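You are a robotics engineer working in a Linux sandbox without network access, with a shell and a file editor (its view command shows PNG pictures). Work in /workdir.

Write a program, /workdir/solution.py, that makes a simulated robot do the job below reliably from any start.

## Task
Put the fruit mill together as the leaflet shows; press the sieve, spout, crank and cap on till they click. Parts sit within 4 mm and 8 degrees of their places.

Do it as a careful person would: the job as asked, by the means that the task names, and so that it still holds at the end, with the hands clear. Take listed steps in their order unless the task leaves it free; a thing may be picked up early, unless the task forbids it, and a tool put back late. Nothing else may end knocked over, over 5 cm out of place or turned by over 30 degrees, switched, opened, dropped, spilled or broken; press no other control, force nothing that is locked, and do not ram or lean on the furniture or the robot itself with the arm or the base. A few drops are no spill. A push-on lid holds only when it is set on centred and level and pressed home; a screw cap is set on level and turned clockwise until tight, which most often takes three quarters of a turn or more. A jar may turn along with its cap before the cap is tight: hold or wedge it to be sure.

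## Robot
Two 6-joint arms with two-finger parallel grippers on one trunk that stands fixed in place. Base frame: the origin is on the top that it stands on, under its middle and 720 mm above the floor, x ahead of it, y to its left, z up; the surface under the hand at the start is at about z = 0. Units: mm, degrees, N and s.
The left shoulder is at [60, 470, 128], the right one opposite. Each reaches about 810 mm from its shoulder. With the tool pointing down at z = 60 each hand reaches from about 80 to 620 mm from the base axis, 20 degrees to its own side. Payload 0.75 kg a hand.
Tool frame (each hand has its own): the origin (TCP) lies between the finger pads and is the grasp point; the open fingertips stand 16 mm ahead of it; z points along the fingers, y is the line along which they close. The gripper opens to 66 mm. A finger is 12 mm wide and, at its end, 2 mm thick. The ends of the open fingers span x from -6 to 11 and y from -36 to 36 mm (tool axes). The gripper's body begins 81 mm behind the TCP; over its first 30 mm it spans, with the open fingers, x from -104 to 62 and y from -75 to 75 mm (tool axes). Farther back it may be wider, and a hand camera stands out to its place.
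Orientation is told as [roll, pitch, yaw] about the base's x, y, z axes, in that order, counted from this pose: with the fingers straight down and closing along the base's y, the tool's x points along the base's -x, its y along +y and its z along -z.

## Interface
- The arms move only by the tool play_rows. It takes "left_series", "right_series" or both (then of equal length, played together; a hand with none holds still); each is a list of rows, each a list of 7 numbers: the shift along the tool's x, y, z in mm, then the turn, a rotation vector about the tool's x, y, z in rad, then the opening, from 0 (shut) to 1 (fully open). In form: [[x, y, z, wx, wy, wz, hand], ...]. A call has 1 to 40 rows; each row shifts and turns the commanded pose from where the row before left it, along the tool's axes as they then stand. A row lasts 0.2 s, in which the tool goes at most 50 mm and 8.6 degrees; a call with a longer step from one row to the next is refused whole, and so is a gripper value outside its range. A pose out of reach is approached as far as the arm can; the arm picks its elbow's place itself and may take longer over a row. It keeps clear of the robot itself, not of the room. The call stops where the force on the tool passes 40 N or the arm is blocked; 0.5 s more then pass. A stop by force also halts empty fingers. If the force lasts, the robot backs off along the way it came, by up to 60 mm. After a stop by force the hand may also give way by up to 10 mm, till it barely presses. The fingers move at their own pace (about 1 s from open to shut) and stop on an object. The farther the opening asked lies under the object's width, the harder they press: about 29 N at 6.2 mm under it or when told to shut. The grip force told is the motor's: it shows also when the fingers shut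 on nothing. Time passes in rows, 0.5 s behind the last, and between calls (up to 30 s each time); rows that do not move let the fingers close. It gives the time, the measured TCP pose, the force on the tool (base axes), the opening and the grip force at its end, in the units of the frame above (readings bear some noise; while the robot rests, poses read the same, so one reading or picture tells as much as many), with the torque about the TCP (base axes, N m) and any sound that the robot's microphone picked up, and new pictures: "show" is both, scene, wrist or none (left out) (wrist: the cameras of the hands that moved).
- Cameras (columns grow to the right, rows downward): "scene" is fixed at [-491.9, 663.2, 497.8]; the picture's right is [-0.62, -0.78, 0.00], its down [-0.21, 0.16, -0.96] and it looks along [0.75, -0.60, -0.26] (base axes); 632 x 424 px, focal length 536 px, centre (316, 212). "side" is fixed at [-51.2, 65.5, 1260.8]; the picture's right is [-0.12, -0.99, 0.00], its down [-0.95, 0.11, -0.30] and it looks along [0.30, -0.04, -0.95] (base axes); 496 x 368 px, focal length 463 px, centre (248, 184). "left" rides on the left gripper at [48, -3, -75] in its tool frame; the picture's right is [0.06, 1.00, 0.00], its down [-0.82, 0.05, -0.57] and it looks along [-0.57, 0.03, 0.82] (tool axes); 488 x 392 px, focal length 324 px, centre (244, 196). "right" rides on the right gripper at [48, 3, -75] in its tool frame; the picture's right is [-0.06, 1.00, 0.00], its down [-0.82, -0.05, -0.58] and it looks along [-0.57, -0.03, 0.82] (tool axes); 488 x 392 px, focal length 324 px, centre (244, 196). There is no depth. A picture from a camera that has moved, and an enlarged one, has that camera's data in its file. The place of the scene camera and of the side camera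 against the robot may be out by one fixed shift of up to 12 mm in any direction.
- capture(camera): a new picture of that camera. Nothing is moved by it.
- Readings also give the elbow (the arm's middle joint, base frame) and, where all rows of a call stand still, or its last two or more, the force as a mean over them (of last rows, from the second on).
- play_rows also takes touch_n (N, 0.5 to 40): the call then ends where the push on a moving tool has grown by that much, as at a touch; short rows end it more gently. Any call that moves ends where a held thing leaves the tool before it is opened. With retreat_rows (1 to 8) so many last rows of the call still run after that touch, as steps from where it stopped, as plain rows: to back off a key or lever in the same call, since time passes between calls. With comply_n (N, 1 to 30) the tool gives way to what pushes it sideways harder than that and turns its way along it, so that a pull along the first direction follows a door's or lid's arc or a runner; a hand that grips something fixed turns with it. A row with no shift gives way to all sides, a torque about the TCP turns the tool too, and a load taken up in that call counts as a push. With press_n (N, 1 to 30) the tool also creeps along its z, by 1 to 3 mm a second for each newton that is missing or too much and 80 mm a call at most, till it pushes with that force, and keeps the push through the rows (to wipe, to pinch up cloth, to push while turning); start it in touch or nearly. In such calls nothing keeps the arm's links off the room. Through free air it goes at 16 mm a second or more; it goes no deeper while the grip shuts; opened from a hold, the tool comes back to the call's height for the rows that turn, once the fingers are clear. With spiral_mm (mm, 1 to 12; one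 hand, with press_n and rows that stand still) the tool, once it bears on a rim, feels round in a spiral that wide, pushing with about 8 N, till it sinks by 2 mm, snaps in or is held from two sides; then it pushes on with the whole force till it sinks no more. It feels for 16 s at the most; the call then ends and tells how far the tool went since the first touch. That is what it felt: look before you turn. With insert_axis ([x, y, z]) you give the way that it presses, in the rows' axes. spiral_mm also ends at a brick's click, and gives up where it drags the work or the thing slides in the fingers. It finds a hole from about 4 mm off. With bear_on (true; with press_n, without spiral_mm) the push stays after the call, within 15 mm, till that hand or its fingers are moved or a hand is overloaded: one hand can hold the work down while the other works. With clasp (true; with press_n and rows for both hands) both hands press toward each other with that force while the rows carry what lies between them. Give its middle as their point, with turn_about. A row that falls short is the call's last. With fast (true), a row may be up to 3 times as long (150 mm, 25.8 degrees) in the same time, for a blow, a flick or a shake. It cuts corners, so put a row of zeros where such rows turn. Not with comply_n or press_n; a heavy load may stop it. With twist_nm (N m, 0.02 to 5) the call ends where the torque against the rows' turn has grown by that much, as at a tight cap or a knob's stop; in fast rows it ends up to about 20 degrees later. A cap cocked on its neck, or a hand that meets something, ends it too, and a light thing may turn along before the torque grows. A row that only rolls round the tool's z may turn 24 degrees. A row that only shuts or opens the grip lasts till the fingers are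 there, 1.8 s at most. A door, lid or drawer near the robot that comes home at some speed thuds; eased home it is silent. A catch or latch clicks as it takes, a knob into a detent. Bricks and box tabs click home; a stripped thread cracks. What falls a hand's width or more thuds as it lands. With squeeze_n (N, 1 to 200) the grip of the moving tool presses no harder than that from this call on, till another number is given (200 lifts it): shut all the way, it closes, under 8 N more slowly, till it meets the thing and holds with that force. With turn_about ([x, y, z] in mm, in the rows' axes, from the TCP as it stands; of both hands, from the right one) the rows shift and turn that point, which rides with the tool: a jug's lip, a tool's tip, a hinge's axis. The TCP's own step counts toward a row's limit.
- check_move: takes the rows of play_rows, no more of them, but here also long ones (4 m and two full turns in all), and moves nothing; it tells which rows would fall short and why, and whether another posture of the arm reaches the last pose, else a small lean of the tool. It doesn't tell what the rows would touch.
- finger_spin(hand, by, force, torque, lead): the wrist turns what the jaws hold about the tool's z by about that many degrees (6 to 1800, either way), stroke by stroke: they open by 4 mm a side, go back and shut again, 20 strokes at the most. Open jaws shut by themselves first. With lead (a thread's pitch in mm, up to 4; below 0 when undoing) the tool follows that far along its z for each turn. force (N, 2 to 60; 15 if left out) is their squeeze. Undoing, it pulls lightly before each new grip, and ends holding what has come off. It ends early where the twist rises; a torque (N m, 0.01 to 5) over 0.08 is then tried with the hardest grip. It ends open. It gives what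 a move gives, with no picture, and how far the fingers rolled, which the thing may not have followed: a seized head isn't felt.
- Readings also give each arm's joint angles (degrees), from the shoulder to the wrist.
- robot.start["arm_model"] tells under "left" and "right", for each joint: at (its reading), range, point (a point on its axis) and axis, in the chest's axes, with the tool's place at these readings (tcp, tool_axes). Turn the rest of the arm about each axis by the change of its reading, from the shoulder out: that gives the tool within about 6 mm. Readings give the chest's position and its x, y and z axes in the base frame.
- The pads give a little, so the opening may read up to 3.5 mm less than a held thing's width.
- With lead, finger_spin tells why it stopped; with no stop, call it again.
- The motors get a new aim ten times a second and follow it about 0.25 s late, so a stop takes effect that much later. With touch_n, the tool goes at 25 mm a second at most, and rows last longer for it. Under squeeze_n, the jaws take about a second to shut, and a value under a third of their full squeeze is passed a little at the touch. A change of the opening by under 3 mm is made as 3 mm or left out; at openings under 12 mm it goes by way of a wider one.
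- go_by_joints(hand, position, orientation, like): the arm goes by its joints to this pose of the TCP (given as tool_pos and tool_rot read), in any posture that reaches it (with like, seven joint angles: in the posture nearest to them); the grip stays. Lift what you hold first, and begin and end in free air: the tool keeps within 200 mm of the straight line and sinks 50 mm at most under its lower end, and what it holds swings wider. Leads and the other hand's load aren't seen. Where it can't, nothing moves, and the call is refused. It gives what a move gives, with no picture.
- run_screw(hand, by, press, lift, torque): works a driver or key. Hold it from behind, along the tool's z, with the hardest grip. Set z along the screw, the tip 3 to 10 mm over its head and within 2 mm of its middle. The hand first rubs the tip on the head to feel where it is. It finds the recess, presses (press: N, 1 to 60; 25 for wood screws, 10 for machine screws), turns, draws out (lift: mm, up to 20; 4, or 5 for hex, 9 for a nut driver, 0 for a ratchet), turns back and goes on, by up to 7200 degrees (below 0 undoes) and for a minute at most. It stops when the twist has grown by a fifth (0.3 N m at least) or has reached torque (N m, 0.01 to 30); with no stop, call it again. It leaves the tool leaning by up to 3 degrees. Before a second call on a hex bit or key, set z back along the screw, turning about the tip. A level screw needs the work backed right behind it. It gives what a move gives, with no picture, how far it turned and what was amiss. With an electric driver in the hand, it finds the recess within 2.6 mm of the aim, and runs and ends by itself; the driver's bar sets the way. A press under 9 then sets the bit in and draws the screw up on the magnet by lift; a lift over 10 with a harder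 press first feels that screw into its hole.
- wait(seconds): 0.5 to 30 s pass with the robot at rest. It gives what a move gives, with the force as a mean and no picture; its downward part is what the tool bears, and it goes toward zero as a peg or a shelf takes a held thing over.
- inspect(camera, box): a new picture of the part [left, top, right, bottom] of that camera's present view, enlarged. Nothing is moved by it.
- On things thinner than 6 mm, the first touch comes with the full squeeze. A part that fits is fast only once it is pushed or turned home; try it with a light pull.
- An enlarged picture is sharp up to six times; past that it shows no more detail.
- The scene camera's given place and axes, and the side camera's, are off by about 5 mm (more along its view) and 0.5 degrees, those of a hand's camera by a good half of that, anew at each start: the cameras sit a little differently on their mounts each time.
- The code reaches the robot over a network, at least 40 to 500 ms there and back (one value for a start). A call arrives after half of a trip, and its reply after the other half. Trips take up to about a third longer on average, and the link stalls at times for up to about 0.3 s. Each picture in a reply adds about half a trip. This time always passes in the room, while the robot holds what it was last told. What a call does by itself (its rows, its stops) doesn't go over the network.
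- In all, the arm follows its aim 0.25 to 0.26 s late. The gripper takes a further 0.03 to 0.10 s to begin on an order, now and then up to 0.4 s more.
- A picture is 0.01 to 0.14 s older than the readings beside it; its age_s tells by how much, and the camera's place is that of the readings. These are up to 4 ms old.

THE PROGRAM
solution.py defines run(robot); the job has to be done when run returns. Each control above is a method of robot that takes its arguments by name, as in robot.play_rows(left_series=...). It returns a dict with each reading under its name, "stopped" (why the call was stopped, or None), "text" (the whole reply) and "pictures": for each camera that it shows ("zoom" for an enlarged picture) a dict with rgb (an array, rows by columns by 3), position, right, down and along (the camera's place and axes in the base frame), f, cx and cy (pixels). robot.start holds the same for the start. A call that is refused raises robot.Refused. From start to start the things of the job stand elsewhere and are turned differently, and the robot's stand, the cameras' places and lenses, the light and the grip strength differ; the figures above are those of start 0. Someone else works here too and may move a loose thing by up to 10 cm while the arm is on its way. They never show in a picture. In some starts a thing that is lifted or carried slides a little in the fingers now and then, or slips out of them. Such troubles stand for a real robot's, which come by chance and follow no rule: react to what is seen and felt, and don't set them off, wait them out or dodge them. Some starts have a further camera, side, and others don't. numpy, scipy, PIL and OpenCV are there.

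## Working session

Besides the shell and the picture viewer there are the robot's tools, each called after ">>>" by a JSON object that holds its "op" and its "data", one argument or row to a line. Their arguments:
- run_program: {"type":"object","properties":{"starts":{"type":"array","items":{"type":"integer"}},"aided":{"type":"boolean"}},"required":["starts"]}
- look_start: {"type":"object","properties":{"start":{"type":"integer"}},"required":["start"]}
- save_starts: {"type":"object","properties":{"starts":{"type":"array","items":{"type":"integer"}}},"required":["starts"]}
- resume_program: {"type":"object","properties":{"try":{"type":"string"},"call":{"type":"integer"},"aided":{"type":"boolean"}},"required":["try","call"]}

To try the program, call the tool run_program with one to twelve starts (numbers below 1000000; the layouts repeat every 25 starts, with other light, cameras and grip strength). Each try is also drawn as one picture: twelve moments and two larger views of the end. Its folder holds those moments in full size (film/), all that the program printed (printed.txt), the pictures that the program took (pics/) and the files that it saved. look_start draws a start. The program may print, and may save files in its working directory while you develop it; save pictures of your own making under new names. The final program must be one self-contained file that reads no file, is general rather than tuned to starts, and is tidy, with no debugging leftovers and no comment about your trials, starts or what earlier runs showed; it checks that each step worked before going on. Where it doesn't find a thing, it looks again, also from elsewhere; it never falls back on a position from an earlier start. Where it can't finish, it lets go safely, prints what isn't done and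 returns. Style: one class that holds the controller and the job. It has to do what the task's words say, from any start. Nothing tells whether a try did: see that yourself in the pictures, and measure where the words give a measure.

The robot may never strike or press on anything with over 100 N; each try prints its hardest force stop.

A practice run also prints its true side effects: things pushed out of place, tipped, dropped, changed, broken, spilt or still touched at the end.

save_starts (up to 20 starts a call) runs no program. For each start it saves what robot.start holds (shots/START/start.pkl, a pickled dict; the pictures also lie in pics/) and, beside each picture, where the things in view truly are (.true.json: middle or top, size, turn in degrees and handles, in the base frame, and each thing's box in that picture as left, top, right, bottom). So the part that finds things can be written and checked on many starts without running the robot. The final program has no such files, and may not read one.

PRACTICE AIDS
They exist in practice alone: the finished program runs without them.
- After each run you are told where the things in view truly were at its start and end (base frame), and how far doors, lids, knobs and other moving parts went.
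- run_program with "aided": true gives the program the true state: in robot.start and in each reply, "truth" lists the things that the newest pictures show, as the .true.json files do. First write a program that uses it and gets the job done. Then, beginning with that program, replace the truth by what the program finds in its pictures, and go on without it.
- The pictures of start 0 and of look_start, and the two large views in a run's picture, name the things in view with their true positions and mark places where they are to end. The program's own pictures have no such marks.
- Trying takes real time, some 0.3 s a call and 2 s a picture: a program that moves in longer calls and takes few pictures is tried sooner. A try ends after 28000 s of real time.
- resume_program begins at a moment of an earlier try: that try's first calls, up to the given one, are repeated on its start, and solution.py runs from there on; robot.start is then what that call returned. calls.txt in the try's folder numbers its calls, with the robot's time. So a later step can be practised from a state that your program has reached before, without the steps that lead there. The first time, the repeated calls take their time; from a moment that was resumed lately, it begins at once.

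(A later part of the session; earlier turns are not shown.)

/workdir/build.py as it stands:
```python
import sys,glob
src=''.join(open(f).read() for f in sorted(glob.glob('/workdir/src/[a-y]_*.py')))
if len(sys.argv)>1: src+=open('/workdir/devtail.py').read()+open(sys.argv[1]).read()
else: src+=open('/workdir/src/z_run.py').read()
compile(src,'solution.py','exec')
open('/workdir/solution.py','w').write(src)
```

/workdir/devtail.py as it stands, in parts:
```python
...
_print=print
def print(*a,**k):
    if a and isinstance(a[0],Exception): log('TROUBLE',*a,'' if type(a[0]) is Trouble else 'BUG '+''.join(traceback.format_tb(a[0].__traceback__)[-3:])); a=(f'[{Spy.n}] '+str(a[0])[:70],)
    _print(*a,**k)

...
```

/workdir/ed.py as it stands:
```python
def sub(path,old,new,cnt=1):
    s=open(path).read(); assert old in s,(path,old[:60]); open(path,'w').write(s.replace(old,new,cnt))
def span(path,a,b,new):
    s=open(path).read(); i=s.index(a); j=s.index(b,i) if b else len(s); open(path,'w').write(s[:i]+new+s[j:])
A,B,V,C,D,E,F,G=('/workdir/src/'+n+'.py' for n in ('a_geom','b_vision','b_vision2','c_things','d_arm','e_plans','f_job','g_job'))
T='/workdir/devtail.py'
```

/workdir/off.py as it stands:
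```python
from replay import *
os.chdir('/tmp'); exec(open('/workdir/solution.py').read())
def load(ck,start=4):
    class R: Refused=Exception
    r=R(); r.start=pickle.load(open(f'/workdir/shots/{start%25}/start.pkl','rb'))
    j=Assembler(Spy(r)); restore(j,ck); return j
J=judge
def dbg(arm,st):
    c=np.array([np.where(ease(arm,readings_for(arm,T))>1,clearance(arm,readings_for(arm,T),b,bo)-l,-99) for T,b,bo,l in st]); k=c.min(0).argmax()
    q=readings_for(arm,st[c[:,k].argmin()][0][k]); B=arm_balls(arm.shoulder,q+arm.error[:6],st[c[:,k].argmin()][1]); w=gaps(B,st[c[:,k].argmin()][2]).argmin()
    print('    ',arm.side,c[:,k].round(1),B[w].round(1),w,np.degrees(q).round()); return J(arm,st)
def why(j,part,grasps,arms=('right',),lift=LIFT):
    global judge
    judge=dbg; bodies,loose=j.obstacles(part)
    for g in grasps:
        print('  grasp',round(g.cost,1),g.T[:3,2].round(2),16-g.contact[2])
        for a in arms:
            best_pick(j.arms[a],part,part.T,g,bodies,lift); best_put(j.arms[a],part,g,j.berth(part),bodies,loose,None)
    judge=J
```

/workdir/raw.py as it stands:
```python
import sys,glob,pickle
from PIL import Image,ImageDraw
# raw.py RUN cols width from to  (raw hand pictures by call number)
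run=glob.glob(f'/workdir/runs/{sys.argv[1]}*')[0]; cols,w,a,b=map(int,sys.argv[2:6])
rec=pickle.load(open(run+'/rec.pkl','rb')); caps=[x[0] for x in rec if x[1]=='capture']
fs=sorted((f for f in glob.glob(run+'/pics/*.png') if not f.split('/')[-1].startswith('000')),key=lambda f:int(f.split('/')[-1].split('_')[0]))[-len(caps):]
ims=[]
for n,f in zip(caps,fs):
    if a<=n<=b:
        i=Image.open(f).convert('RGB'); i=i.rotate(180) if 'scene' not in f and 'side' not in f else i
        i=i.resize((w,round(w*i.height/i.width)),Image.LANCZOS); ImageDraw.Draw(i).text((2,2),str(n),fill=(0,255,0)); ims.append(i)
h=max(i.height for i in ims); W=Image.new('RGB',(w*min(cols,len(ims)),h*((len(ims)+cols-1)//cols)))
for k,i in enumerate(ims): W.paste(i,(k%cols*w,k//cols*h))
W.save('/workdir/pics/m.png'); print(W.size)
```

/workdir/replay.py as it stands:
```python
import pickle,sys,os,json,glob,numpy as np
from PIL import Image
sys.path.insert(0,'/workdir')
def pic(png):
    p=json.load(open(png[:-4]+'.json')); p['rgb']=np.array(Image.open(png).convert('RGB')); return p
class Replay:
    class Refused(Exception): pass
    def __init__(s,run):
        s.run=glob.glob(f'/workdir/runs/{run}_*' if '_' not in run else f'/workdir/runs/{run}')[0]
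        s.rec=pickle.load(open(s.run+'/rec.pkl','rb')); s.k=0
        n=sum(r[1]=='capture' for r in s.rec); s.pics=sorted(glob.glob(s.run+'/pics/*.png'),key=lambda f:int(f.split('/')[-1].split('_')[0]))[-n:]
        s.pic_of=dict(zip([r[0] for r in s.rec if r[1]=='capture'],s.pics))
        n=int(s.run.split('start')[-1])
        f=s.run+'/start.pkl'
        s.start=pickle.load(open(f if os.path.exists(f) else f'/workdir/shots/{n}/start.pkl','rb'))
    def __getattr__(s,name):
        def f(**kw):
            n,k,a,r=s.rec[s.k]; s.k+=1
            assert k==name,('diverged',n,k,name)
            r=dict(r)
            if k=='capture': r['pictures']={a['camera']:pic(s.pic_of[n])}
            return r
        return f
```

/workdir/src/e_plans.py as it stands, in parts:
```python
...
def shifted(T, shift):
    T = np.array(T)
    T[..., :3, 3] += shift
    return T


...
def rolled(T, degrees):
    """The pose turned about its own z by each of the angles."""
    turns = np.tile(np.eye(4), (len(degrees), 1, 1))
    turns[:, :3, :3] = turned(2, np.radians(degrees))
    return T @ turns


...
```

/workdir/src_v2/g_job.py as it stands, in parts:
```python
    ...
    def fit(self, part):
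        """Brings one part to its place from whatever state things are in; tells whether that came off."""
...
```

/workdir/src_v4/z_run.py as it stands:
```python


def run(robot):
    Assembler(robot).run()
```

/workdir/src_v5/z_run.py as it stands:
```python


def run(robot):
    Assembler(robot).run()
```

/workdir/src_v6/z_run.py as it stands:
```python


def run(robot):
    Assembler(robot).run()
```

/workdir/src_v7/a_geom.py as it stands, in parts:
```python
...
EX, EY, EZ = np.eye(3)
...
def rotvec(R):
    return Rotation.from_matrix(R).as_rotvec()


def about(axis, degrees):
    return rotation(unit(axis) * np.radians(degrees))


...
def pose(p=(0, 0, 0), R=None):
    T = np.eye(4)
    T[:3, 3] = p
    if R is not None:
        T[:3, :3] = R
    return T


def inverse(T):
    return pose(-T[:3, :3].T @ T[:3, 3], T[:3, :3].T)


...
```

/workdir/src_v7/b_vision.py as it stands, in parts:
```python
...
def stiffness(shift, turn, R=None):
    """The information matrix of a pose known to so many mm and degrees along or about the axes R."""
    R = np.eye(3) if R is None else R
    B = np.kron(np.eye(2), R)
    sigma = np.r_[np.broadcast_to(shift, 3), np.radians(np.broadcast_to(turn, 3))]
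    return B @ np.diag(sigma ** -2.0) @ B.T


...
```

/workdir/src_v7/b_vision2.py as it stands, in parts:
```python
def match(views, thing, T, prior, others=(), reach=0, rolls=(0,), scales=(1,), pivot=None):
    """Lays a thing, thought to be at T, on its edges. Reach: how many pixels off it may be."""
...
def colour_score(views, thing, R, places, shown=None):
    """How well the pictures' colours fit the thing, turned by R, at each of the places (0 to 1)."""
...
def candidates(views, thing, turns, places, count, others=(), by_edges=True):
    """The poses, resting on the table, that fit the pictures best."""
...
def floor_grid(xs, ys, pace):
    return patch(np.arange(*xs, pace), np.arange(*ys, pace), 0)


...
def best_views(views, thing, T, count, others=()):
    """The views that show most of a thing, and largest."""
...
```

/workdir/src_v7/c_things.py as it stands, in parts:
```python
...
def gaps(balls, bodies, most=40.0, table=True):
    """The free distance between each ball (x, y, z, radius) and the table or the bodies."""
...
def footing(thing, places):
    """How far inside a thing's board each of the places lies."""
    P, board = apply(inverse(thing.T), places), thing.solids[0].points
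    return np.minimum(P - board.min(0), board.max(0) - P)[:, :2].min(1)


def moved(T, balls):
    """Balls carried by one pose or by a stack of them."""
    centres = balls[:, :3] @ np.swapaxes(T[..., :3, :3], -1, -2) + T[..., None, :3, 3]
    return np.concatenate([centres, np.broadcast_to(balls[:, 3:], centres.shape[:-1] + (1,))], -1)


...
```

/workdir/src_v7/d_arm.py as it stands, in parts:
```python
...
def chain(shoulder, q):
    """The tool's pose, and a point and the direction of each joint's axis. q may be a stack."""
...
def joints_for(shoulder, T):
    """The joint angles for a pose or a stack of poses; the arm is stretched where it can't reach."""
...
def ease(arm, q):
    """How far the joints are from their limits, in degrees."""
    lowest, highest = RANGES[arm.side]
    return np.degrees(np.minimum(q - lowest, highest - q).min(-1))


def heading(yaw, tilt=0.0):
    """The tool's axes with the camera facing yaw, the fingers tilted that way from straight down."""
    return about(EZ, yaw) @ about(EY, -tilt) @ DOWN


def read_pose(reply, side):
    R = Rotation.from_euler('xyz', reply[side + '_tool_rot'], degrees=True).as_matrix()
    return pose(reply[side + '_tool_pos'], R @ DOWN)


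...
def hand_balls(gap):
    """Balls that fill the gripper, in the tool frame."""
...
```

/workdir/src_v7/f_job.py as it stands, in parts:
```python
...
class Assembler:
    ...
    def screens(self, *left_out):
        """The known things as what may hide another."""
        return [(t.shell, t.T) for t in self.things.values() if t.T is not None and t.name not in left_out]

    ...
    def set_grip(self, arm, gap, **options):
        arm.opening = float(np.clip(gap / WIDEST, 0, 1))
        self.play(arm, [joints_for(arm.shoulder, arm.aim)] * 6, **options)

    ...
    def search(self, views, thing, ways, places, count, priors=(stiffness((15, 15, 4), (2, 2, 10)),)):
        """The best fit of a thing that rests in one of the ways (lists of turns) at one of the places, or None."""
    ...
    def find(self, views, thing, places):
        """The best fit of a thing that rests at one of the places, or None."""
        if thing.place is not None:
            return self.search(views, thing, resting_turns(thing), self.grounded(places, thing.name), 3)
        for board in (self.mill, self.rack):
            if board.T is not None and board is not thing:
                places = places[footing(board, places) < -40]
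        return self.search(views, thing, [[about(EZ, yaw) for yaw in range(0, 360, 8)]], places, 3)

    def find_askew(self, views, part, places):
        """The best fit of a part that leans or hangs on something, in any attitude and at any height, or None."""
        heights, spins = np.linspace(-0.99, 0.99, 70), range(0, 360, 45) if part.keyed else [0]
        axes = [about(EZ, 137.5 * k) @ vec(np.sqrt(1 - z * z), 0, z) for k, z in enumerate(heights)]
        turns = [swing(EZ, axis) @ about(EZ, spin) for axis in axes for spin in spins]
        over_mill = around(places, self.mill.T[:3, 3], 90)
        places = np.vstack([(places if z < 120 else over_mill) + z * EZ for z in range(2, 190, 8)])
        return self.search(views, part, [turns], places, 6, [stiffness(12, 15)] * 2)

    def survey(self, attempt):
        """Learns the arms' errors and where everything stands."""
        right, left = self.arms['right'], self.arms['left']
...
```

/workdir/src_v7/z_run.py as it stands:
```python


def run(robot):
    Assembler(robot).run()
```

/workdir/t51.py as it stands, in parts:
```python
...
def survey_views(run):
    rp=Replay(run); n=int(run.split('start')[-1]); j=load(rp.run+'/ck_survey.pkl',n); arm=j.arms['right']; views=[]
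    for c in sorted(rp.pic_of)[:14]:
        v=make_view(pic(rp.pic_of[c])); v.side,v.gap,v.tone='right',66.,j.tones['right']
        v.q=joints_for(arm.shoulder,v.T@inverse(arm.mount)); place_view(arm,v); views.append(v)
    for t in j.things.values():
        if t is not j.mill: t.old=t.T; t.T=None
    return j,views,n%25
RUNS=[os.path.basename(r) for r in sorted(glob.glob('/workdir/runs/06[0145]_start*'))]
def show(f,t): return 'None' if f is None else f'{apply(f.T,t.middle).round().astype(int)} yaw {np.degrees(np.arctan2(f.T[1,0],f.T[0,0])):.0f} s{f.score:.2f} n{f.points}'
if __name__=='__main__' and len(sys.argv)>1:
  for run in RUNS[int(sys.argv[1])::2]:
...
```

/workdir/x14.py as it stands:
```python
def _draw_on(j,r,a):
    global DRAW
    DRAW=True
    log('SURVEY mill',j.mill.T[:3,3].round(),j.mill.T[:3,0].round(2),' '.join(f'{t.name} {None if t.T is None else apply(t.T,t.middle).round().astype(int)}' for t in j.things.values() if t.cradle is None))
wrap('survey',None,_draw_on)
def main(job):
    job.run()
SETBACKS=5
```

```bash
cd /workdir; cat > t52.py <<'EOF'
exec(open('/workdir/t51.py').read().split("if __name__")[0].replace("from replay","from replay"))
for run in RUNS[int(sys.argv[1])::2]:
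    j,views,k=survey_views(run); lf=j.things['leaflet']; t=time.time()
    table = floor_grid((-40, 720), (-640, 260), 8); places=table[table[:,1]<0]; places=places[footing(j.mill,places)<-40]
    others=j.screens('leaflet'); out=[]
    for T in candidates(views,lf,[about(EZ,y) for y in range(0,360,8)],places,3,others):
        near=best_views(views,lf,T,7,others)
        fs=[match(near,lf,T2,stiffness((15,25,1),(.5,.5,5)),others,14) for T2 in [shifted(T,T[:3,:3]@(x,y,0)) for x in (0,) for y in (-30,0,30)]]
        f=max(fs,key=lambda f:f.score)
        out.append(show(f,lf)+f' c{colour_score(near,lf,f.T[:3,:3],f.T[None,:3,3])[0]:.2f}')
    _print(k,*out,round(time.time()-t),sep=' | ',flush=True)
EOF
(python3 t52.py 0 > a0.out 2>&1 & python3 t52.py 1 > a1.out 2>&1; wait); cat a0.out a1.out
```

```text
24 | [ 569 -153  132] yaw 1 s0.61 n509 c0.86 | [ 571 -325  131] yaw 1 s0.32 n519 c0.70 | [699 -44 130] yaw -101 s0.29 n203 c0.46 | 4
19 | [ 614 -206  132] yaw 1 s0.58 n498 c0.90 | [ 617 -376  130] yaw 1 s0.27 n353 c0.70 | [614 -75 131] yaw 0 s0.42 n282 c0.70 | 4
21 | [ 598 -167  132] yaw 0 s0.61 n551 c0.86 | [ 600 -282  131] yaw 0 s0.29 n464 c0.76 | [599 -39 131] yaw -0 s0.31 n325 c0.65 | 4
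0 | [ 610 -208  133] yaw 0 s0.73 n498 c0.88 | [ 613 -380  131] yaw 1 s0.44 n401 c0.74 | [612 -79 131] yaw 0 s0.40 n256 c0.68 | 4
2 | [ 611 -200  134] yaw -0 s0.71 n543 c0.90 | [ 613 -368  130] yaw -0 s0.34 n463 c0.79 | [614 -68 131] yaw -1 s0.35 n273 c0.68 | 4
4 | [ 616 -214  133] yaw -0 s0.66 n514 c0.91 | [619 -85 131] yaw -1 s0.33 n302 c0.70 | [ 618 -330  131] yaw -0 s0.28 n362 c0.71 | 4
6 | [ 559 -151  131] yaw -2 s0.58 n424 c0.89 | [732  -1 130] yaw -97 s0.32 n171 c0.55 | [ 674 -107  130] yaw -40 s0.09 n518 c0.74 | 4
8 | [ 534 -169  134] yaw -1 s0.71 n479 c0.84 | [ 532 -340  132] yaw -1 s0.34 n544 c0.69 | [679 -39 130] yaw -96 s0.31 n175 c0.43 | 4
10 | [ 609 -182  133] yaw -0 s0.75 n488 c0.95 | [ 610 -268  131] yaw -0 s0.44 n354 c0.77 | [611 -51 131] yaw -0 s0.34 n326 c0.66 | 4
12 | [ 554 -170  134] yaw -0 s0.71 n557 c0.91 | [ 555 -257  132] yaw -0 s0.44 n471 c0.68 | [622 -80 130] yaw -22 s0.12 n507 c0.69 | 4
14 | [ 552 -147  132] yaw 0 s0.58 n411 c0.86 | [724  11 130] yaw -96 s0.34 n149 c0.52 | [553 -58 131] yaw -0 s0.35 n445 c0.79 | 4
16 | [ 575 -120  131] yaw -1 s0.59 n358 c0.79 | [ 573 -288  131] yaw -1 s0.31 n462 c0.67 | [612 -54 130] yaw 130 s0.14 n511 c0.43 | 4
17 | [ 567 -164  132] yaw -0 s0.62 n432 c0.92 | [699 -56 130] yaw -101 s0.32 n180 c0.46 | [ 567 -279  131] yaw -1 s0.30 n454 c0.72 | 4
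20 | [ 562 -152  132] yaw 1 s0.63 n398 c0.86 | [ 563 -238  132] yaw 1 s0.37 n528 c0.74 | [619 -49 130] yaw -17 s0.12 n353 c0.65 | 4
22 | [ 601 -263  132] yaw 2 s0.62 n379 c0.92 | [ 607 -434  131] yaw 1 s0.34 n398 c0.74 | [ 599 -129  131] yaw 1 s0.37 n306 c0.81 | 4
1 | [ 599 -147  132] yaw 1 s0.65 n454 c0.80 | [ 602 -262  131] yaw 1 s0.24 n464 c0.71 | [732 -37 130] yaw -103 s0.30 n188 c0.50 | 4
3 | [ 595 -202  133] yaw 2 s0.68 n429 c0.88 | [ 602 -370  131] yaw 2 s0.32 n387 c0.65 | [592 -69 131] yaw 2 s0.38 n429 c0.69 | 4
5 | [ 611 -259  133] yaw -0 s0.73 n464 c0.82 | [ 612 -432  131] yaw 0 s0.40 n377 c0.72 | [ 689 -170  130] yaw -23 s0.12 n527 c0.61 | 4
7 | [ 558 -100  133] yaw -1 s0.59 n332 c0.83 | [ 706 -238  130] yaw 89 s0.14 n600 c0.64 | [578 -50 130] yaw 135 s0.17 n601 c0.57 | 4
9 | [ 605 -212  133] yaw -1 s0.68 n494 c0.81 | [ 711 -143  130] yaw -115 s0.32 n210 c0.47 | [ 738 -323  130] yaw 96 s0.17 n498 c0.71 | 4
11 | [ 580 -179  130] yaw -7 s0.23 n442 c0.73 | [ 687 -125  130] yaw -39 s0.08 n463 c0.52 | [690 -80 130] yaw -105 s0.17 n466 c0.58 | 4
13 | [ 565 -161  133] yaw 0 s0.58 n440 c0.86 | [704 -43 130] yaw -101 s0.28 n187 c0.37 | [ 710 -128  130] yaw -47 s0.06 n393 c0.42 | 4
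15 | [ 618 -158  132] yaw 0 s0.56 n549 c0.88 | [620 -54 131] yaw -1 s0.24 n284 c0.68 | [ 620 -329  130] yaw -0 s0.25 n376 c0.69 | 4
18 | [ 579 -473  132] yaw 1 s0.31 n401 c0.81 | [ 578 -298  130] yaw 1 s0.50 n443 c0.88 | [708 -72 130] yaw -64 s0.20 n427 c0.73 | 3
```

```bash
cd /workdir; python3 - <<'EOF'
from ed import *
sub(F,'''        for board in (self.mill, self.rack):
            if board.T is not None and board is not thing:
                places = places[footing(board, places) < -40]
        return self.search(views, thing, [[about(EZ, yaw) for yaw in range(0, 360, 8)]], places, 3)
''','''        for board in (self.mill, self.rack):
            if board.T is not None and board is not thing:
                places = places[footing(board, places) < -40]
        turns = [about(EZ, yaw) for yaw in range(0, 360, 8)]
        if thing.name == 'leaflet':
            return self.find_printed(views, thing, turns, places)
        return self.search(views, thing, [turns], places, 3)

    def find_printed(self, views, thing, turns, places):
        """The best fit of a large thing whose print has edges too; it takes more trials and more views."""
        others, prior = self.screens(thing.name), stiffness((20, 20, 1), (0.5, 0.5, 5))
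        fits = [match(best_views(views, thing, T, 7, others), thing, shifted(T, aside * T[:3, 1]), prior, others, 14)
                for rough in candidates(views, thing, turns, places, 3, others)
                for T in rolled(rough, (-5, 0, 5)) for aside in (-30, 0, 30)]
        return max(fits, key=lambda fit: fit.score)
''')
EOF
python3 build.py x14.py; cat > t52.py <<'EOF'
exec(open('/workdir/t51.py').read().split("if __name__")[0])
for run in RUNS[int(sys.argv[1])::2]:
    j,views,k=survey_views(run); lf=j.things['leaflet']; t=time.time()
    table = floor_grid((-40, 720), (-640, 260), 8)
    _print(k,show(j.find(views,lf,table[table[:,1]<0]),lf),round(time.time()-t),end=' | ',flush=True)
EOF
(python3 t52.py 0 > a0.out 2>&1 & python3 t52.py 1 > a1.out 2>&1; wait); cat a0.out a1.out
```

```text
24 [ 569 -153  132] yaw 1 s0.61 n509 5 | 19 [ 614 -206  132] yaw 1 s0.58 n498 6 | 21 [ 598 -167  132] yaw 0 s0.61 n550 6 | 0 [ 610 -208  133] yaw 0 s0.73 n498 6 | 2 [ 611 -200  134] yaw -0 s0.71 n543 5 | 4 [ 616 -214  133] yaw -0 s0.66 n517 5 | 6 [ 559 -151  131] yaw -2 s0.58 n424 5 | 8 [ 534 -169  134] yaw -1 s0.71 n479 5 | 10 [ 609 -182  133] yaw -0 s0.75 n488 6 | 12 [ 554 -170  134] yaw -0 s0.71 n557 6 | 14 [ 552 -147  132] yaw 0 s0.58 n411 5 | 16 [ 575 -120  131] yaw -1 s0.59 n358 6 | 17 [ 567 -164  132] yaw -0 s0.62 n432 5 | 20 [ 560 -152  134] yaw 1 s0.67 n495 6 | 22 [ 601 -263  132] yaw 2 s0.62 n379 5 | 1 [ 599 -147  132] yaw 1 s0.65 n454 5 | 3 [ 595 -202  133] yaw 2 s0.68 n428 6 | 5 [ 611 -259  133] yaw -0 s0.73 n464 5 | 7 [ 558 -101  133] yaw -1 s0.60 n332 6 | 9 [ 605 -212  133] yaw -1 s0.68 n494 5 | 11 [ 568 -182  131] yaw -2 s0.43 n503 5 | 13 [ 565 -161  133] yaw 0 s0.59 n496 5 | 15 [ 618 -158  132] yaw 0 s0.56 n549 6 | 18 [ 569 -305  134] yaw 2 s0.77 n454 5 | 
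```

>>> {"op": "run_program", "data": {
  "starts": [243,248,249,250,251,252]
}}

```text
start 243: the program ran to its end; ended at 979 s after 433 calls; force stops 0; side effects: none; picture: runs/066_start243/film.png
truly, at the start (base frame, mm): pulp bowl middle [151.0, -276.0, 24.0], turned -126.0 degrees; peel cup middle [270.0, -323.0, 26.0], turned 46.0 degrees; auger middle [180.0, -59.0, 40.0], turned -94.0 degrees; mill seal middle [348.0, 20.0, 40.0], turned -11.0 degrees; brass collar middle [334.0, -35.0, 40.0], turned -122.0 degrees; hopper middle [230.0, -578.0, 37.0], turned 61.0 degrees; pusher middle [346.0, -449.0, 57.0], turned 131.0 degrees; cone sieve middle [258.0, -6.0, 40.0], turned 90.0 degrees; peel spout middle [262.0, -107.0, 40.0], turned 90.0 degrees; crank middle [389.0, -107.0, 41.0], turned 2.0 degrees; crank cap middle [414.0, -23.0, 40.0], turned 95.0 degrees; press basket middle [295.0, 587.0, 38.0], turned -90.0 degrees; leaflet middle [588.0, -306.0, 133.0], turned -88.0 degrees; juice beaker middle [250.0, 677.0, 21.0], turned -90.0 degrees; juice pan middle [441.0, 602.0, 12.0], turned -90.0 degrees; washer middle [245.0, 232.0, 19.0], turned -90.0 degrees
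truly, at the end (base frame, mm): pulp bowl middle [353.0, -366.0, 32.0], turned 74.0 degrees; peel cup middle [354.0, -442.0, 34.0], turned -94.0 degrees; auger middle [355.0, -306.0, 104.0], turned -180.0 degrees; mill seal middle [355.0, -317.0, 104.0], turned 0.0 degrees; brass collar middle [355.0, -244.0, 104.0], turned -180.0 degrees; hopper middle [355.0, -287.0, 168.0], turned 25.0 degrees; pusher middle [355.0, -288.0, 186.0], turned -29.0 degrees; cone sieve middle [355.0, -364.0, 105.0], turned 8.0 degrees; peel spout middle [355.0, -414.0, 105.0], turned 1.0 degrees; crank middle [355.0, -206.0, 72.0], turned -173.0 degrees; crank cap middle [355.0, -213.0, 104.0], turned -6.0 degrees; press basket middle [295.0, 587.0, 38.0], turned -90.0 degrees; hopper holder middle [425.0, -605.0, 11.0], turned -90.0 degrees; juice beaker middle [250.0, 677.0, 21.0], turned -90.0 degrees; juice pan middle [441.0, 602.0, 12.0], turned -90.0 degrees; washer middle [245.0, 232.0, 19.0], turned -90.0 degrees
The mill is put together.
calls 433 real 612

start 248: the program ran to its end; ended at 991 s after 454 calls; force stops 0; side effects: none; picture: runs/066_start248/film.png
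truly, at the start (base frame, mm): pulp bowl middle [394.0, -444.0, 24.0], turned -105.0 degrees; peel cup middle [157.0, -269.0, 26.0], turned 115.0 degrees; auger middle [136.0, -71.0, 40.0], turned -88.0 degrees; mill seal middle [295.0, 25.0, 40.0], turned -5.0 degrees; brass collar middle [287.0, -32.0, 40.0], turned -117.0 degrees; hopper middle [569.0, -552.0, 37.0], turned -71.0 degrees; pusher middle [231.0, -368.0, 49.0], turned 16.0 degrees; cone sieve middle [209.0, -10.0, 40.0], turned 96.0 degrees; peel spout middle [222.0, -111.0, 40.0], turned 96.0 degrees; crank middle [349.0, -98.0, 41.0], turned 7.0 degrees; crank cap middle [365.0, -11.0, 40.0], turned 101.0 degrees; press basket middle [245.0, 637.0, 38.0], turned -90.0 degrees; hopper holder middle [375.0, -555.0, 11.0], turned -90.0 degrees; leaflet middle [584.0, 452.0, 133.0], turned -90.0 degrees; drain disc middle [280.0, 272.0, 13.0], turned -90.0 degrees; washer middle [195.0, 282.0, 19.0], turned -90.0 degrees
truly, at the end (base frame, mm): pulp bowl middle [307.0, -317.0, 32.0], turned -151.0 degrees; peel cup middle [306.0, -392.0, 34.0], turned 116.0 degrees; auger middle [305.0, -256.0, 104.0], turned 180.0 degrees; mill seal middle [305.0, -267.0, 104.0], turned -180.0 degrees; brass collar middle [305.0, -194.0, 104.0], turned 180.0 degrees; hopper middle [305.0, -235.0, 168.0], turned 70.0 degrees; pusher middle [306.0, -235.0, 186.0], turned -34.0 degrees; cone sieve middle [305.0, -314.0, 105.0], turned 179.0 degrees; peel spout middle [305.0, -364.0, 105.0], turned 178.0 degrees; crank middle [305.0, -156.0, 72.0], turned -5.0 degrees; crank cap middle [305.0, -163.0, 104.0], turned -1.0 degrees; hopper holder middle [375.0, -555.0, 11.0], turned -90.0 degrees; leaflet middle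 [584.0, 452.0, 133.0], turned -90.0 degrees; drain disc middle [280.0, 272.0, 13.0], turned -90.0 degrees; washer middle [195.0, 282.0, 19.0], turned -90.0 degrees; press handle middle [365.0, 262.0, 17.0], turned -90.0 degrees
The mill is put together.
calls 454 real 621

start 249: the program ran to its end; ended at 294 s after 119 calls; force stops 0; side effects: none; picture: runs/066_start249/film.png
truly, at the start (base frame, mm): pulp bowl middle [404.0, -281.0, 24.0], turned 39.0 degrees; peel cup middle [75.0, -322.0, 26.0], turned 120.0 degrees; auger middle [171.0, 27.0, 40.0], turned -84.0 degrees; mill seal middle [322.0, 134.0, 40.0], turned -1.0 degrees; brass collar middle [318.0, 77.0, 40.0], turned -113.0 degrees; hopper middle [316.0, -436.0, 45.0], turned -136.0 degrees; pusher middle [187.0, -171.0, 49.0], turned -169.0 degrees; cone sieve middle [239.0, 92.0, 40.0], turned 100.0 degrees; peel spout middle [259.0, -7.0, 40.0], turned 100.0 degrees; crank middle [385.0, 15.0, 41.0], turned 12.0 degrees; crank cap middle [395.0, 103.0, 40.0], turned 105.0 degrees; drying rack middle [296.0, 52.0, 17.0], turned -78.0 degrees; spindle middle [285.0, 257.0, 65.0], turned -90.0 degrees; leaflet middle [584.0, -160.0, 133.0], turned -90.0 degrees; wing nut middle [365.0, 254.0, 19.0], turned -90.0 degrees; hopper holder middle [306.0, -467.0, 11.0], turned -101.0 degrees
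truly, at the end (base frame, mm): pulp bowl middle [303.0, -217.0, 32.0], turned 151.0 degrees; peel cup middle [21.0, -324.0, 26.0], turned -74.0 degrees; auger middle [171.0, 27.0, 40.0], turned -84.0 degrees; mill seal middle [322.0, 134.0, 40.0], turned -1.0 degrees; brass collar middle [318.0, 77.0, 40.0], turned -113.0 degrees; hopper middle [316.0, -436.0, 45.0], turned -136.0 degrees; pusher middle [187.0, -171.0, 49.0], turned -169.0 degrees; cone sieve middle [239.0, 92.0, 40.0], turned 100.0 degrees; peel spout middle [259.0, -7.0, 40.0], turned 100.0 degrees; crank middle [385.0, 15.0, 41.0], turned 12.0 degrees; crank cap middle [395.0, 103.0, 40.0], turned 105.0 degrees; spindle middle [285.0, 257.0, 65.0], turned -90.0 degrees; hopper holder middle [306.0, -467.0, 11.0], turned -101.0 degrees; drain disc middle [280.0, 372.0, 13.0], turned -90.0 degrees; press handle middle [365.0, 362.0, 17.0], turned -90.0 degrees; washer middle [195.0, 382.0, 19.0], turned -90.0 degrees
[86] the right arm was stopped: out of reach
[87] the right arm was stopped: out of reach
[91] the cup is not where it was seen
[106] the right arm was stopped: out of reach
[114] the right arm was stopped: out of reach
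Not done: cup, auger, seal, sieve, spout, collar, crank, cap, hopper, pusher
calls 119 real 200

start 250: the program ran to its end; ended at 958 s after 417 calls; force stops 0; side effects: none; picture: runs/066_start250/film.png
truly, at the start (base frame, mm): pulp bowl middle [463.0, -277.0, 24.0], turned 107.0 degrees; peel cup middle [222.0, -488.0, 26.0], turned -63.0 degrees; auger middle [173.0, -11.0, 40.0], turned -88.0 degrees; mill seal middle [332.0, 85.0, 40.0], turned -5.0 degrees; brass collar middle [324.0, 29.0, 40.0], turned -117.0 degrees; hopper middle [584.0, -547.0, 37.0], turned -8.0 degrees; pusher middle [186.0, -245.0, 49.0], turned 77.0 degrees; cone sieve middle [246.0, 49.0, 40.0], turned 96.0 degrees; peel spout middle [259.0, -51.0, 40.0], turned 96.0 degrees; crank middle [386.0, -38.0, 41.0], turned 8.0 degrees; crank cap middle [402.0, 49.0, 40.0], turned 101.0 degrees; leaflet middle [634.0, 502.0, 133.0], turned -90.0 degrees; press handle middle [415.0, 312.0, 17.0], turned -90.0 degrees; drain disc middle [330.0, 322.0, 13.0], turned -90.0 degrees; washer middle [245.0, 332.0, 19.0], turned -90.0 degrees; cross beam middle [490.0, 272.0, 31.0], turned -90.0 degrees
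truly, at the end (base frame, mm): pulp bowl middle [355.0, -268.0, 32.0], turned -167.0 degrees; peel cup middle [355.0, -342.0, 34.0], turned 74.0 degrees; auger middle [355.0, -206.0, 104.0], turned -180.0 degrees; mill seal middle [355.0, -217.0, 104.0], turned 180.0 degrees; brass collar middle [355.0, -144.0, 104.0], turned 180.0 degrees; hopper middle [356.0, -186.0, 168.0], turned -133.0 degrees; pusher middle [357.0, -186.0, 186.0], turned -83.0 degrees; cone sieve middle [355.0, -264.0, 105.0], turned 179.0 degrees; peel spout middle [355.0, -314.0, 105.0], turned 1.0 degrees; crank middle [354.0, -106.0, 72.0], turned -4.0 degrees; crank cap middle [355.0, -113.0, 104.0], turned -1.0 degrees; washer middle [245.0, 332.0, 19.0], turned -90.0 degrees; hopper holder middle [425.0, -505.0, 11.0], turned -90.0 degrees; drain disc middle [330.0, 322.0, 13.0], turned -90.0 degrees; press basket middle [295.0, 687.0, 38.0], turned -90.0 degrees; spindle middle [335.0, 207.0, 65.0], turned -90.0 degrees
The mill is put together.
calls 417 real 605

start 251: the program ran to its end; ended at 1167 s after 467 calls; force stops 0; side effects: none; picture: runs/066_start251/film.png
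truly, at the start (base frame, mm): pulp bowl middle [266.0, -413.0, 24.0], turned 37.0 degrees; peel cup middle [225.0, -215.0, 26.0], turned 86.0 degrees; auger middle [168.0, 90.0, 40.0], turned -99.0 degrees; mill seal middle [343.0, 154.0, 40.0], turned -16.0 degrees; brass collar middle [324.0, 100.0, 40.0], turned -128.0 degrees; hopper middle [431.0, -201.0, 37.0], turned 151.0 degrees; pusher middle [176.0, -283.0, 49.0], turned -174.0 degrees; cone sieve middle [251.0, 135.0, 40.0], turned 85.0 degrees; peel spout middle [245.0, 35.0, 40.0], turned 84.0 degrees; crank middle [372.0, 22.0, 41.0], turned -4.0 degrees; crank cap middle [405.0, 104.0, 40.0], turned 90.0 degrees; press handle middle [415.0, 362.0, 17.0], turned -90.0 degrees; drain disc middle [330.0, 372.0, 13.0], turned -90.0 degrees; spindle middle [335.0, 257.0, 65.0], turned -90.0 degrees; cross beam middle [490.0, 322.0, 31.0], turned -90.0 degrees; leaflet middle [634.0, 552.0, 133.0], turned -90.0 degrees
truly, at the end (base frame, mm): pulp bowl middle [355.0, -217.0, 32.0], turned 100.0 degrees; peel cup middle [357.0, -292.0, 34.0], turned 176.0 degrees; auger middle [355.0, -156.0, 104.0], turned 180.0 degrees; mill seal middle [355.0, -167.0, 104.0], turned -180.0 degrees; brass collar middle [355.0, -94.0, 104.0], turned 180.0 degrees; hopper middle [355.0, -135.0, 168.0], turned 30.0 degrees; pusher middle [356.0, -135.0, 186.0], turned 156.0 degrees; cone sieve middle [355.0, -214.0, 105.0], turned 179.0 degrees; peel spout middle [355.0, -264.0, 105.0], turned 178.0 degrees; crank middle [354.0, -56.0, 72.0], turned -4.0 degrees; crank cap middle [355.0, -63.0, 104.0], turned -178.0 degrees; spindle middle [335.0, 257.0, 65.0], turned -90.0 degrees; drain disc middle [330.0, 372.0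, 13.0], turned -90.0 degrees; hopper holder middle [425.0, -455.0, 11.0], turned -90.0 degrees; press handle middle [415.0, 362.0, 17.0], turned -90.0 degrees; parts board middle [368.0, 322.0, 20.0], turned -90.0 degrees
The mill is put together.
calls 467 real 687

start 252: the program ran to its end; ended at 988 s after 452 calls; force stops 0; side effects: none; picture: runs/066_start252/film.png
truly, at the start (base frame, mm): pulp bowl middle [240.0, -186.0, 24.0], turned 175.0 degrees; peel cup middle [260.0, -396.0, 26.0], turned -135.0 degrees; auger middle [145.0, -4.0, 40.0], turned -85.0 degrees; mill seal middle [298.0, 101.0, 40.0], turned -2.0 degrees; brass collar middle [294.0, 44.0, 40.0], turned -113.0 degrees; hopper middle [524.0, -531.0, 37.0], turned 33.0 degrees; pusher middle [181.0, -358.0, 49.0], turned -162.0 degrees; cone sieve middle [214.0, 61.0, 40.0], turned 99.0 degrees; peel spout middle [233.0, -39.0, 40.0], turned 99.0 degrees; crank middle [359.0, -19.0, 41.0], turned 11.0 degrees; crank cap middle [371.0, 69.0, 40.0], turned 104.0 degrees; leaflet middle [634.0, 502.0, 133.0], turned -90.0 degrees; press handle middle [415.0, 312.0, 17.0], turned -90.0 degrees; drain disc middle [330.0, 322.0, 13.0], turned -90.0 degrees; washer middle [245.0, 332.0, 19.0], turned -90.0 degrees; cross beam middle [490.0, 272.0, 31.0], turned -90.0 degrees
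truly, at the end (base frame, mm): pulp bowl middle [355.0, -267.0, 32.0], turned -106.0 degrees; peel cup middle [356.0, -342.0, 34.0], turned -66.0 degrees; auger middle [355.0, -206.0, 104.0], turned -180.0 degrees; mill seal middle [355.0, -217.0, 104.0], turned 81.0 degrees; brass collar middle [355.0, -144.0, 104.0], turned -180.0 degrees; hopper middle [354.0, -186.0, 168.0], turned -20.0 degrees; pusher middle [353.0, -185.0, 186.0], turned -22.0 degrees; cone sieve middle [355.0, -264.0, 105.0], turned 0.0 degrees; peel spout middle [355.0, -314.0, 105.0], turned 2.0 degrees; crank middle [356.0, -106.0, 72.0], turned -177.0 degrees; crank cap middle [355.0, -113.0, 104.0], turned 0.0 degrees; washer middle [245.0, 332.0, 19.0], turned -90.0 degrees; hopper holder middle [425.0, -505.0, 11.0], turned -90.0 degrees; drain disc middle [330.0, 322.0, 13.0], turned -90.0 degrees; spindle middle [335.0, 207.0, 65.0], turned -90.0 degrees; press handle middle [415.0, 312.0, 17.0], turned -90.0 degrees
The mill is put together.
calls 452 real 604
```

```bash
cd /workdir; grep -v "match\|tint" runs/066_start249/log.txt | sed -n '/checkpoint bowl/,$p' | cut -c1-520
```

```text
[71] checkpoint bowl
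[71] cup: right cost 7.9 g2.5 w49.8 d8.0 pick z[-0.3 -0.2 -0.9] x[-0.8 -0.5  0.3] put z[-0.2 -0.3 -0.9] x[-0.5 -0.8  0.3]
[72]   grip 66.0 -> 66.0 0.1
[75]   approach 0.5/-1.3
[84]   approach 1.5/4.7 0.8/2.5 0.8/1.8 0.4/3.5 0.9/2.9 0.5/4.0 0.7/3.5 2.0/3.3
[86] REPLY None right hand out of reach, approached as far as the arm can: row 4 (row 4: the arm would meet the robot's body; short by 4.0 mm and 1.0 degrees)
[86] TROUBLE the right arm was stopped: out of reach 
[86] checkpoint trouble86
[87] REPLY None right hand out of reach, approached as far as the arm can: row 1 (row 1: the arm would meet the robot's body; short by 7.0 mm and 2.0 degrees)
[87] TROUBLE the right arm was stopped: out of reach 
[87] checkpoint trouble87
[87] cup: right cost 8.5 g5.5 w3.2 d9.0 pick z[-0.3 -0.1 -0.9] x[ 0.9  0.3 -0.3] put z[-0.1  0.3 -0.9] x[ 0.2 -0.9 -0.3]
[88]   grip 21.2 -> 50.6 25.2
[88] RESTATE [ 1.3  0.6  2.6  1.  -2.6  2.6] True
[89]   restated [-0.   0.6  0.6 -0.   0.1  0. ]
[91] TROUBLE the cup is not where it was seen 
[91] checkpoint trouble91
[92] FIND AGAIN cup [  78.22 -322.97   26.35]
[93]   grip 66.0 -> 65.6 0.1
[100] FOUND cup [  24. -324.   26.] [-0.01 -0.01  1.  ]
[100] cup: right cost 11.3 g5.0 w49.8 d8.0 pick z[-0.6 -0.3 -0.8] x[-0.7 -0.4  0.6] put z[-0.6  0.2 -0.8] x[-0.7  0.3  0.6] STATION [ 170. -280.    0.] z[0. 0. 1.]
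[101]   grip 66.0 -> 65.6 0.1
[104]   approach 1.0/-0.0
[106] REPLY None right hand out of reach, approached as far as the arm can: row 3 (row 3: the arm would meet the robot's body; short by 3.0 mm and 0.0 degrees)
[106] TROUBLE the right arm was stopped: out of reach 
[106] checkpoint trouble106
[107] cup: right cost 21.7 g8.0 w3.2 d9.0 pick z[-0.5 -0.4 -0.8] x[ 0.6  0.5 -0.6] put z[ 0.2  0.6 -0.8] x[-0.3 -0.7 -0.6]
[108]   grip 21.2 -> 21.4 0.0
[108] RESTATE [-0.1 -0.9 -0.4  0.1  0.3 -0.3] True
[109]   restated [ 0.1 -0.7 -0.4 -0.  -0.   0.1]
[112]   approach 0.4/-0.0
[114] REPLY None right hand out of reach, approached as far as the arm can: row 4 (row 4: the arm would meet the robot's body; short by 4.0 mm and 0.0 degrees)
[114] TROUBLE the right arm was stopped: out of reach 
[114] checkpoint trouble114
[115] RESTATE [-0.  -0.9 -0.6  0.1  0.5 -0.4] True
[116]   restated [-0.1 -0.7 -0.5  0.1 -0.  -0. ]
```

```bash
cd /workdir; python3 raw.py 066_start249 5 300 80 119
```

```text
(1500, 482)
```

View /workdir/runs/066_start249/film.png

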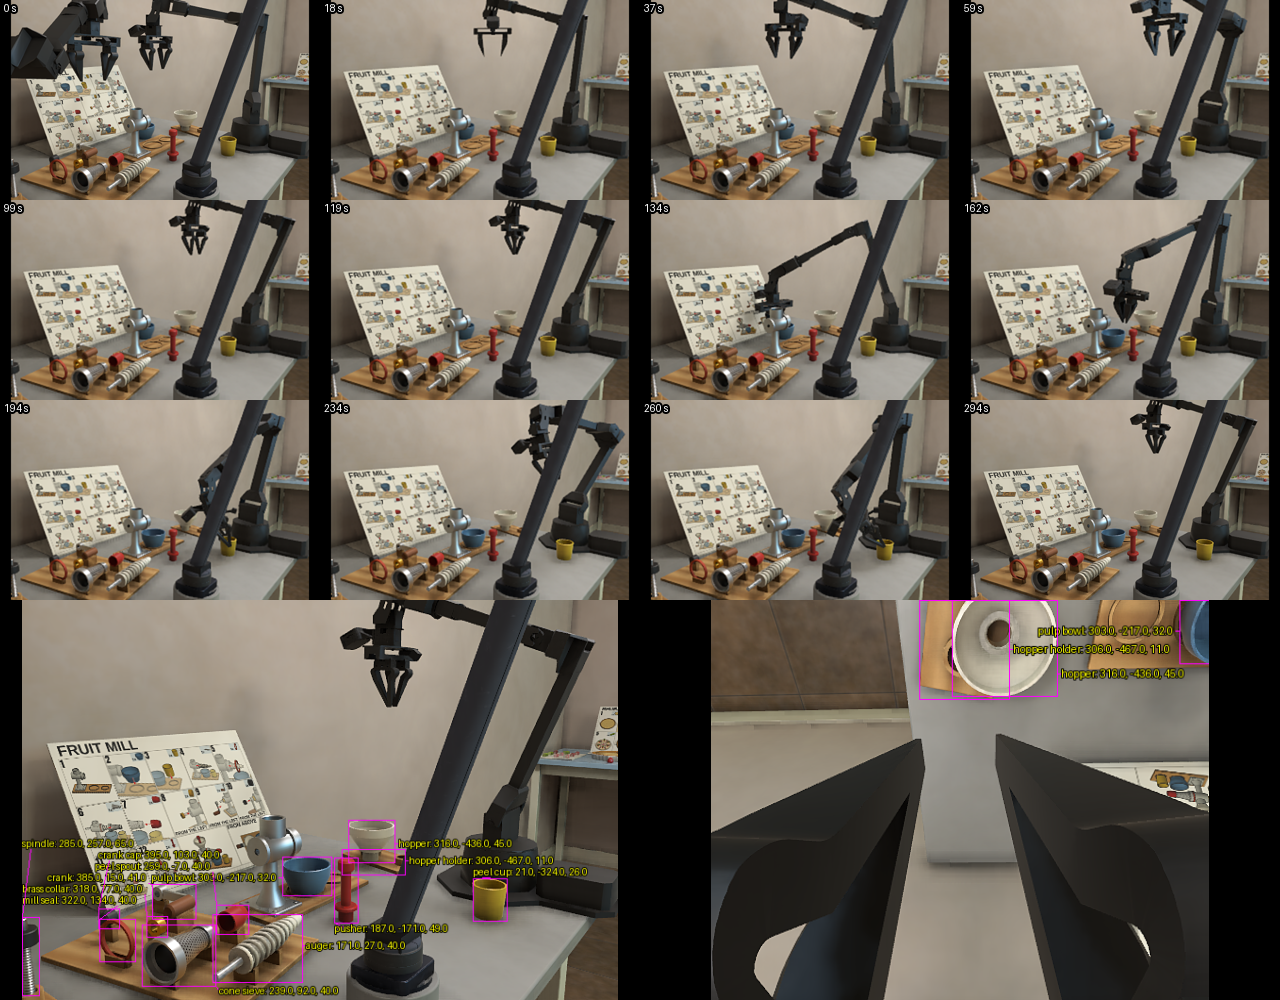

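```bash
cd /workdir; cat > t53.py <<'EOF'
exec(open('/workdir/off.py').read())
j=load('/workdir/runs/066_start249/ck_trouble86.pkl',24); a=j.arms['right']
rec=pickle.load(open('/workdir/runs/066_start249/rec.pkl','rb'))
_print(np.degrees(a.error[:6]).round(1))
for n,k,kw,r in rec:
    if k!='capture' and (73<=n<=92 or n in(104,106,112,114)):
        q=joints_for(a.shoulder,read_pose(r,'right')); B=hand_balls(r['right_finger_gap']); T=chain(a.shoulder,q)[0]
        g=gaps(moved(T,B),j.fixtures[1:2],200)
        ex=[l for l in r['text'].split('\n') if not l.startswith(('time:','left_','right_','chest')) and 'stops so far' not in l]
        _print(n,np.degrees(q).round(1),T[:3,3].round(),'F',np.round(r['right_ft_force']),'base gap',g.min().round(1),B[g.argmin()].round(),' '.join(ex)[:90])
EOF
python3 t53.py; python3 raw.py 066_start249 4 400 74 92
```

```text
[ 0.9  0.1 -0.1 -0.7 -1.2 -2.2]
73 [ 61.8 -20.6 138.6  11.4  79.6  30.8] [ 100. -313.  102.] F [3. 6. 0.] base gap 21.4 [ 17. -49. -46.  10.] right joints allow a turn about the tool's z of: [140.0, -200.0]
75 [ 64.  -17.7 143.7  12.4  72.7  32. ] [  88. -320.   70.] F [1. 1. 2.] base gap 10.9 [ 17. -49. -46.  10.] right joints allow a turn about the tool's z of: [140.0, -200.0]
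77 [ 64.5 -16.2 146.5  12.9  68.3  31.8] [  83. -324.   53.] F [ 0. -2.  2.] base gap 5.0 [ 17. -49. -46.  10.] right joints allow a turn about the tool's z of: [20.0, -100.0]
78 [ 65.5 -16.1 146.7  12.8  67.3  31.5] [  82. -322.   51.] F [0. 2. 2.] base gap 6.1 [ 17. -49. -46.  10.] right joints allow a turn about the tool's z of: [20.0, -100.0]
79 [ 65.2 -16.  146.9  13.1  67.1  30.2] [  82. -323.   50.] F [0. 0. 4.] base gap 6.3 [ 17. -49. -46.  10.] right joints allow a turn about the tool's z of: [20.0, -100.0]
80 [ 65.3 -16.1 146.6  12.9  67.8  30.9] [  82. -323.   52.] F [0. 1. 3.] base gap 5.9 [ 17. -49. -46.  10.] right joints allow a turn about the tool's z of: [20.0, -100.0]
81 [ 65.1 -16.1 146.7  13.1  67.4  29.8] [  82. -322.   51.] F [1. 2. 2.] base gap 6.8 [ 17. -49. -46.  10.] right joints allow a turn about the tool's z of: [20.0, -100.0]
82 [ 65.2 -16.3 146.6  13.   67.9  29.3] [  82. -323.   52.] F [-0. -0.  4.] base gap 6.4 [ 17. -49. -46.  10.] right joints allow a turn about the tool's z of: [20.0, -90.0]
83 [ 65.2 -16.1 146.6  12.8  67.6  28.8] [  83. -323.   52.] F [ 0. -0.  2.] base gap 7.3 [ 17. -49. -46.  10.] right joints allow a turn about the tool's z of: [0.0, -90.0]
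84 [ 65.2 -16.  146.6  12.9  68.3  29.6] [  81. -324.   52.] F [1. 1. 2.] base gap 5.5 [ 17. -49. -46.  10.] right joints allow a turn about the tool's z of: [10.0, -90.0]
85 [ 65.  -16.2 146.2  12.9  69.   30.1] [  82. -324.   55.] F [ 2. -1.  2.] base gap 5.8 [ 17. -49. -46.  10.] right joints allow a turn about the tool's z of: [10.0, -90.0]
86 [ 64.9 -16.8 145.8  12.8  70.4  29.7] [  82. -325.   59.] F [ 0.  0. -0.] base gap 5.6 [ 17. -49. -46.  10.] right hand out of reach, approached as far as the arm can: row 4 (row 4: the arm would mee
87 [ 64.9 -16.8 145.8  12.8  70.4  29.6] [  82. -325.   59.] F [0. 1. 0.] base gap 5.5 [ 17. -49. -46.  10.] right hand out of reach, approached as far as the arm can: row 1 (row 1: the arm would mee
88 [ 64.9 -16.8 145.8  12.8  70.5  29.6] [  82. -325.   59.] F [0. 0. 1.] base gap 10.0 [ 17. -42. -46.  10.] right joints allow a turn about the tool's z of: [140.0, -200.0]
89 [ 64.9 -16.8 145.9  12.8  70.4  29.6] [  81. -325.   59.] F [ 3.  5. 16.] base gap 9.9 [ 17. -42. -46.  10.] 
90 [  64.8  -18.7  139.4   14.7   77.6 -136.9] [  83. -305.   94.] F [-1.  0.  3.] base gap 20.7 [ -8.  64. -86.  14.] right joints allow a turn about the tool's z of: [310.0, -30.0]
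92 [  64.8  -18.7  139.2   14.7   77.6 -136.9] [  83. -304.   95.] F [-3. -4. -2.] base gap 21.6 [ -8.  64. -86.  14.] right joints allow a turn about the tool's z of: [310.0, -30.0]
104 [ 66.1  -5.6 141.5  23.7  79.8  27.8] [  42. -315.   66.] F [1. 2. 2.] base gap 12.3 [ 13. -48. -35.  10.] right joints allow a turn about the tool's z of: [140.0, -200.0]
106 [ 66.8  -5.3 142.6  24.2  78.2  27.4] [  38. -317.   61.] F [1. 0. 4.] base gap 9.9 [ 13. -48. -35.  10.] right hand out of reach, approached as far as the arm can: row 3 (row 3: the arm would mee
112 [  66.7   -7.   141.7   17.8   83.3 -158.1] [  52. -336.   71.] F [-0. -1.  1.] base gap 15.5 [-14.  26. -35.  10.] right joints allow a turn about the tool's z of: [330.0, -10.0]
114 [  67.6   -7.1  143.3   18.3   81.5 -158.3] [  46. -340.   65.] F [0. 2. 3.] base gap 10.5 [-14.  26. -35.  10.] right hand out of reach, approached as far as the arm can: row 4 (row 4: the arm would mee
(1200, 321)
```

View /workdir/pics/m.png

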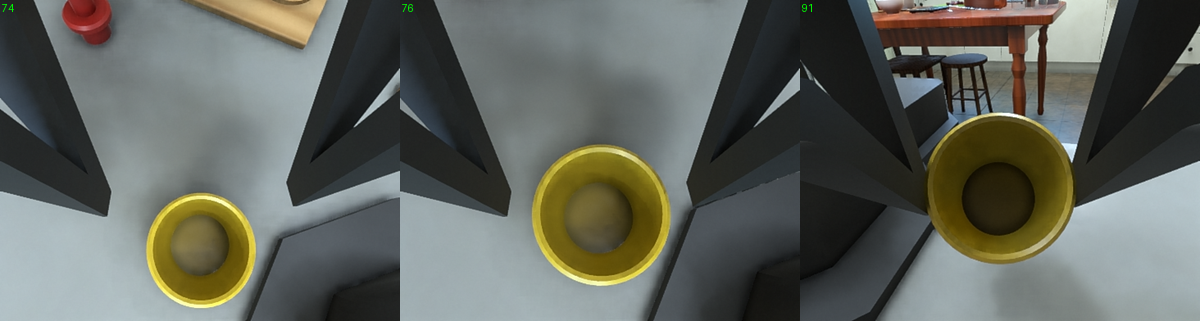

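```bash
cd /workdir; cat > x20.py <<'EOF'
def main(job):
    rnd=np.random.default_rng(1); out=[]; arm=job.arms['right']
    for gap in (66,21):
        job.set_grip(arm,gap)
        for n in range(330):
            while True:
                bearing=rnd.uniform(-40,70); z=rnd.uniform(10,140) if n%4 else rnd.uniform(140,300); tilt=rnd.uniform(0,55); az=bearing+180+rnd.uniform(-80,80)
                R=heading(az,tilt)@about(EZ,rnd.uniform(-180,180))
                d=about(EZ,bearing)@EX
                A=pose(arm.shoulder*(1,1,0)+260*d+z*EZ,R); Bs=np.array([shifted(A,-s*d) for s in np.arange(0,181,10)])
                q=joints_for(arm.shoulder,Bs)
                if ease(arm,q[:13]).min()>2: break
            poses=list(chain(arm.shoulder,arm.q+(q[0]-arm.q)*np.linspace(0,1,21)[1:,None])[0])+[Bs[-1]]
            rows=[]; last=arm.aim
            for T in poses:
                s=inverse(last)@T; rows.append([float(x) for x in np.r_[s[:3,3],rotvec(s[:3,:3]),arm.opening]]); last=T
            try: r=job.robot.check_move(right_series=rows); out.append((gap,A,d,r['text']))
            except Exception as e: out.append((gap,A,d,str(e)))
    pickle.dump(out,open('guard.pkl','wb')); print(out[0][3][:600]); print(out[1][3][:600])
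EOF
python3 build.py x20.py
```

```text
(no output)
```

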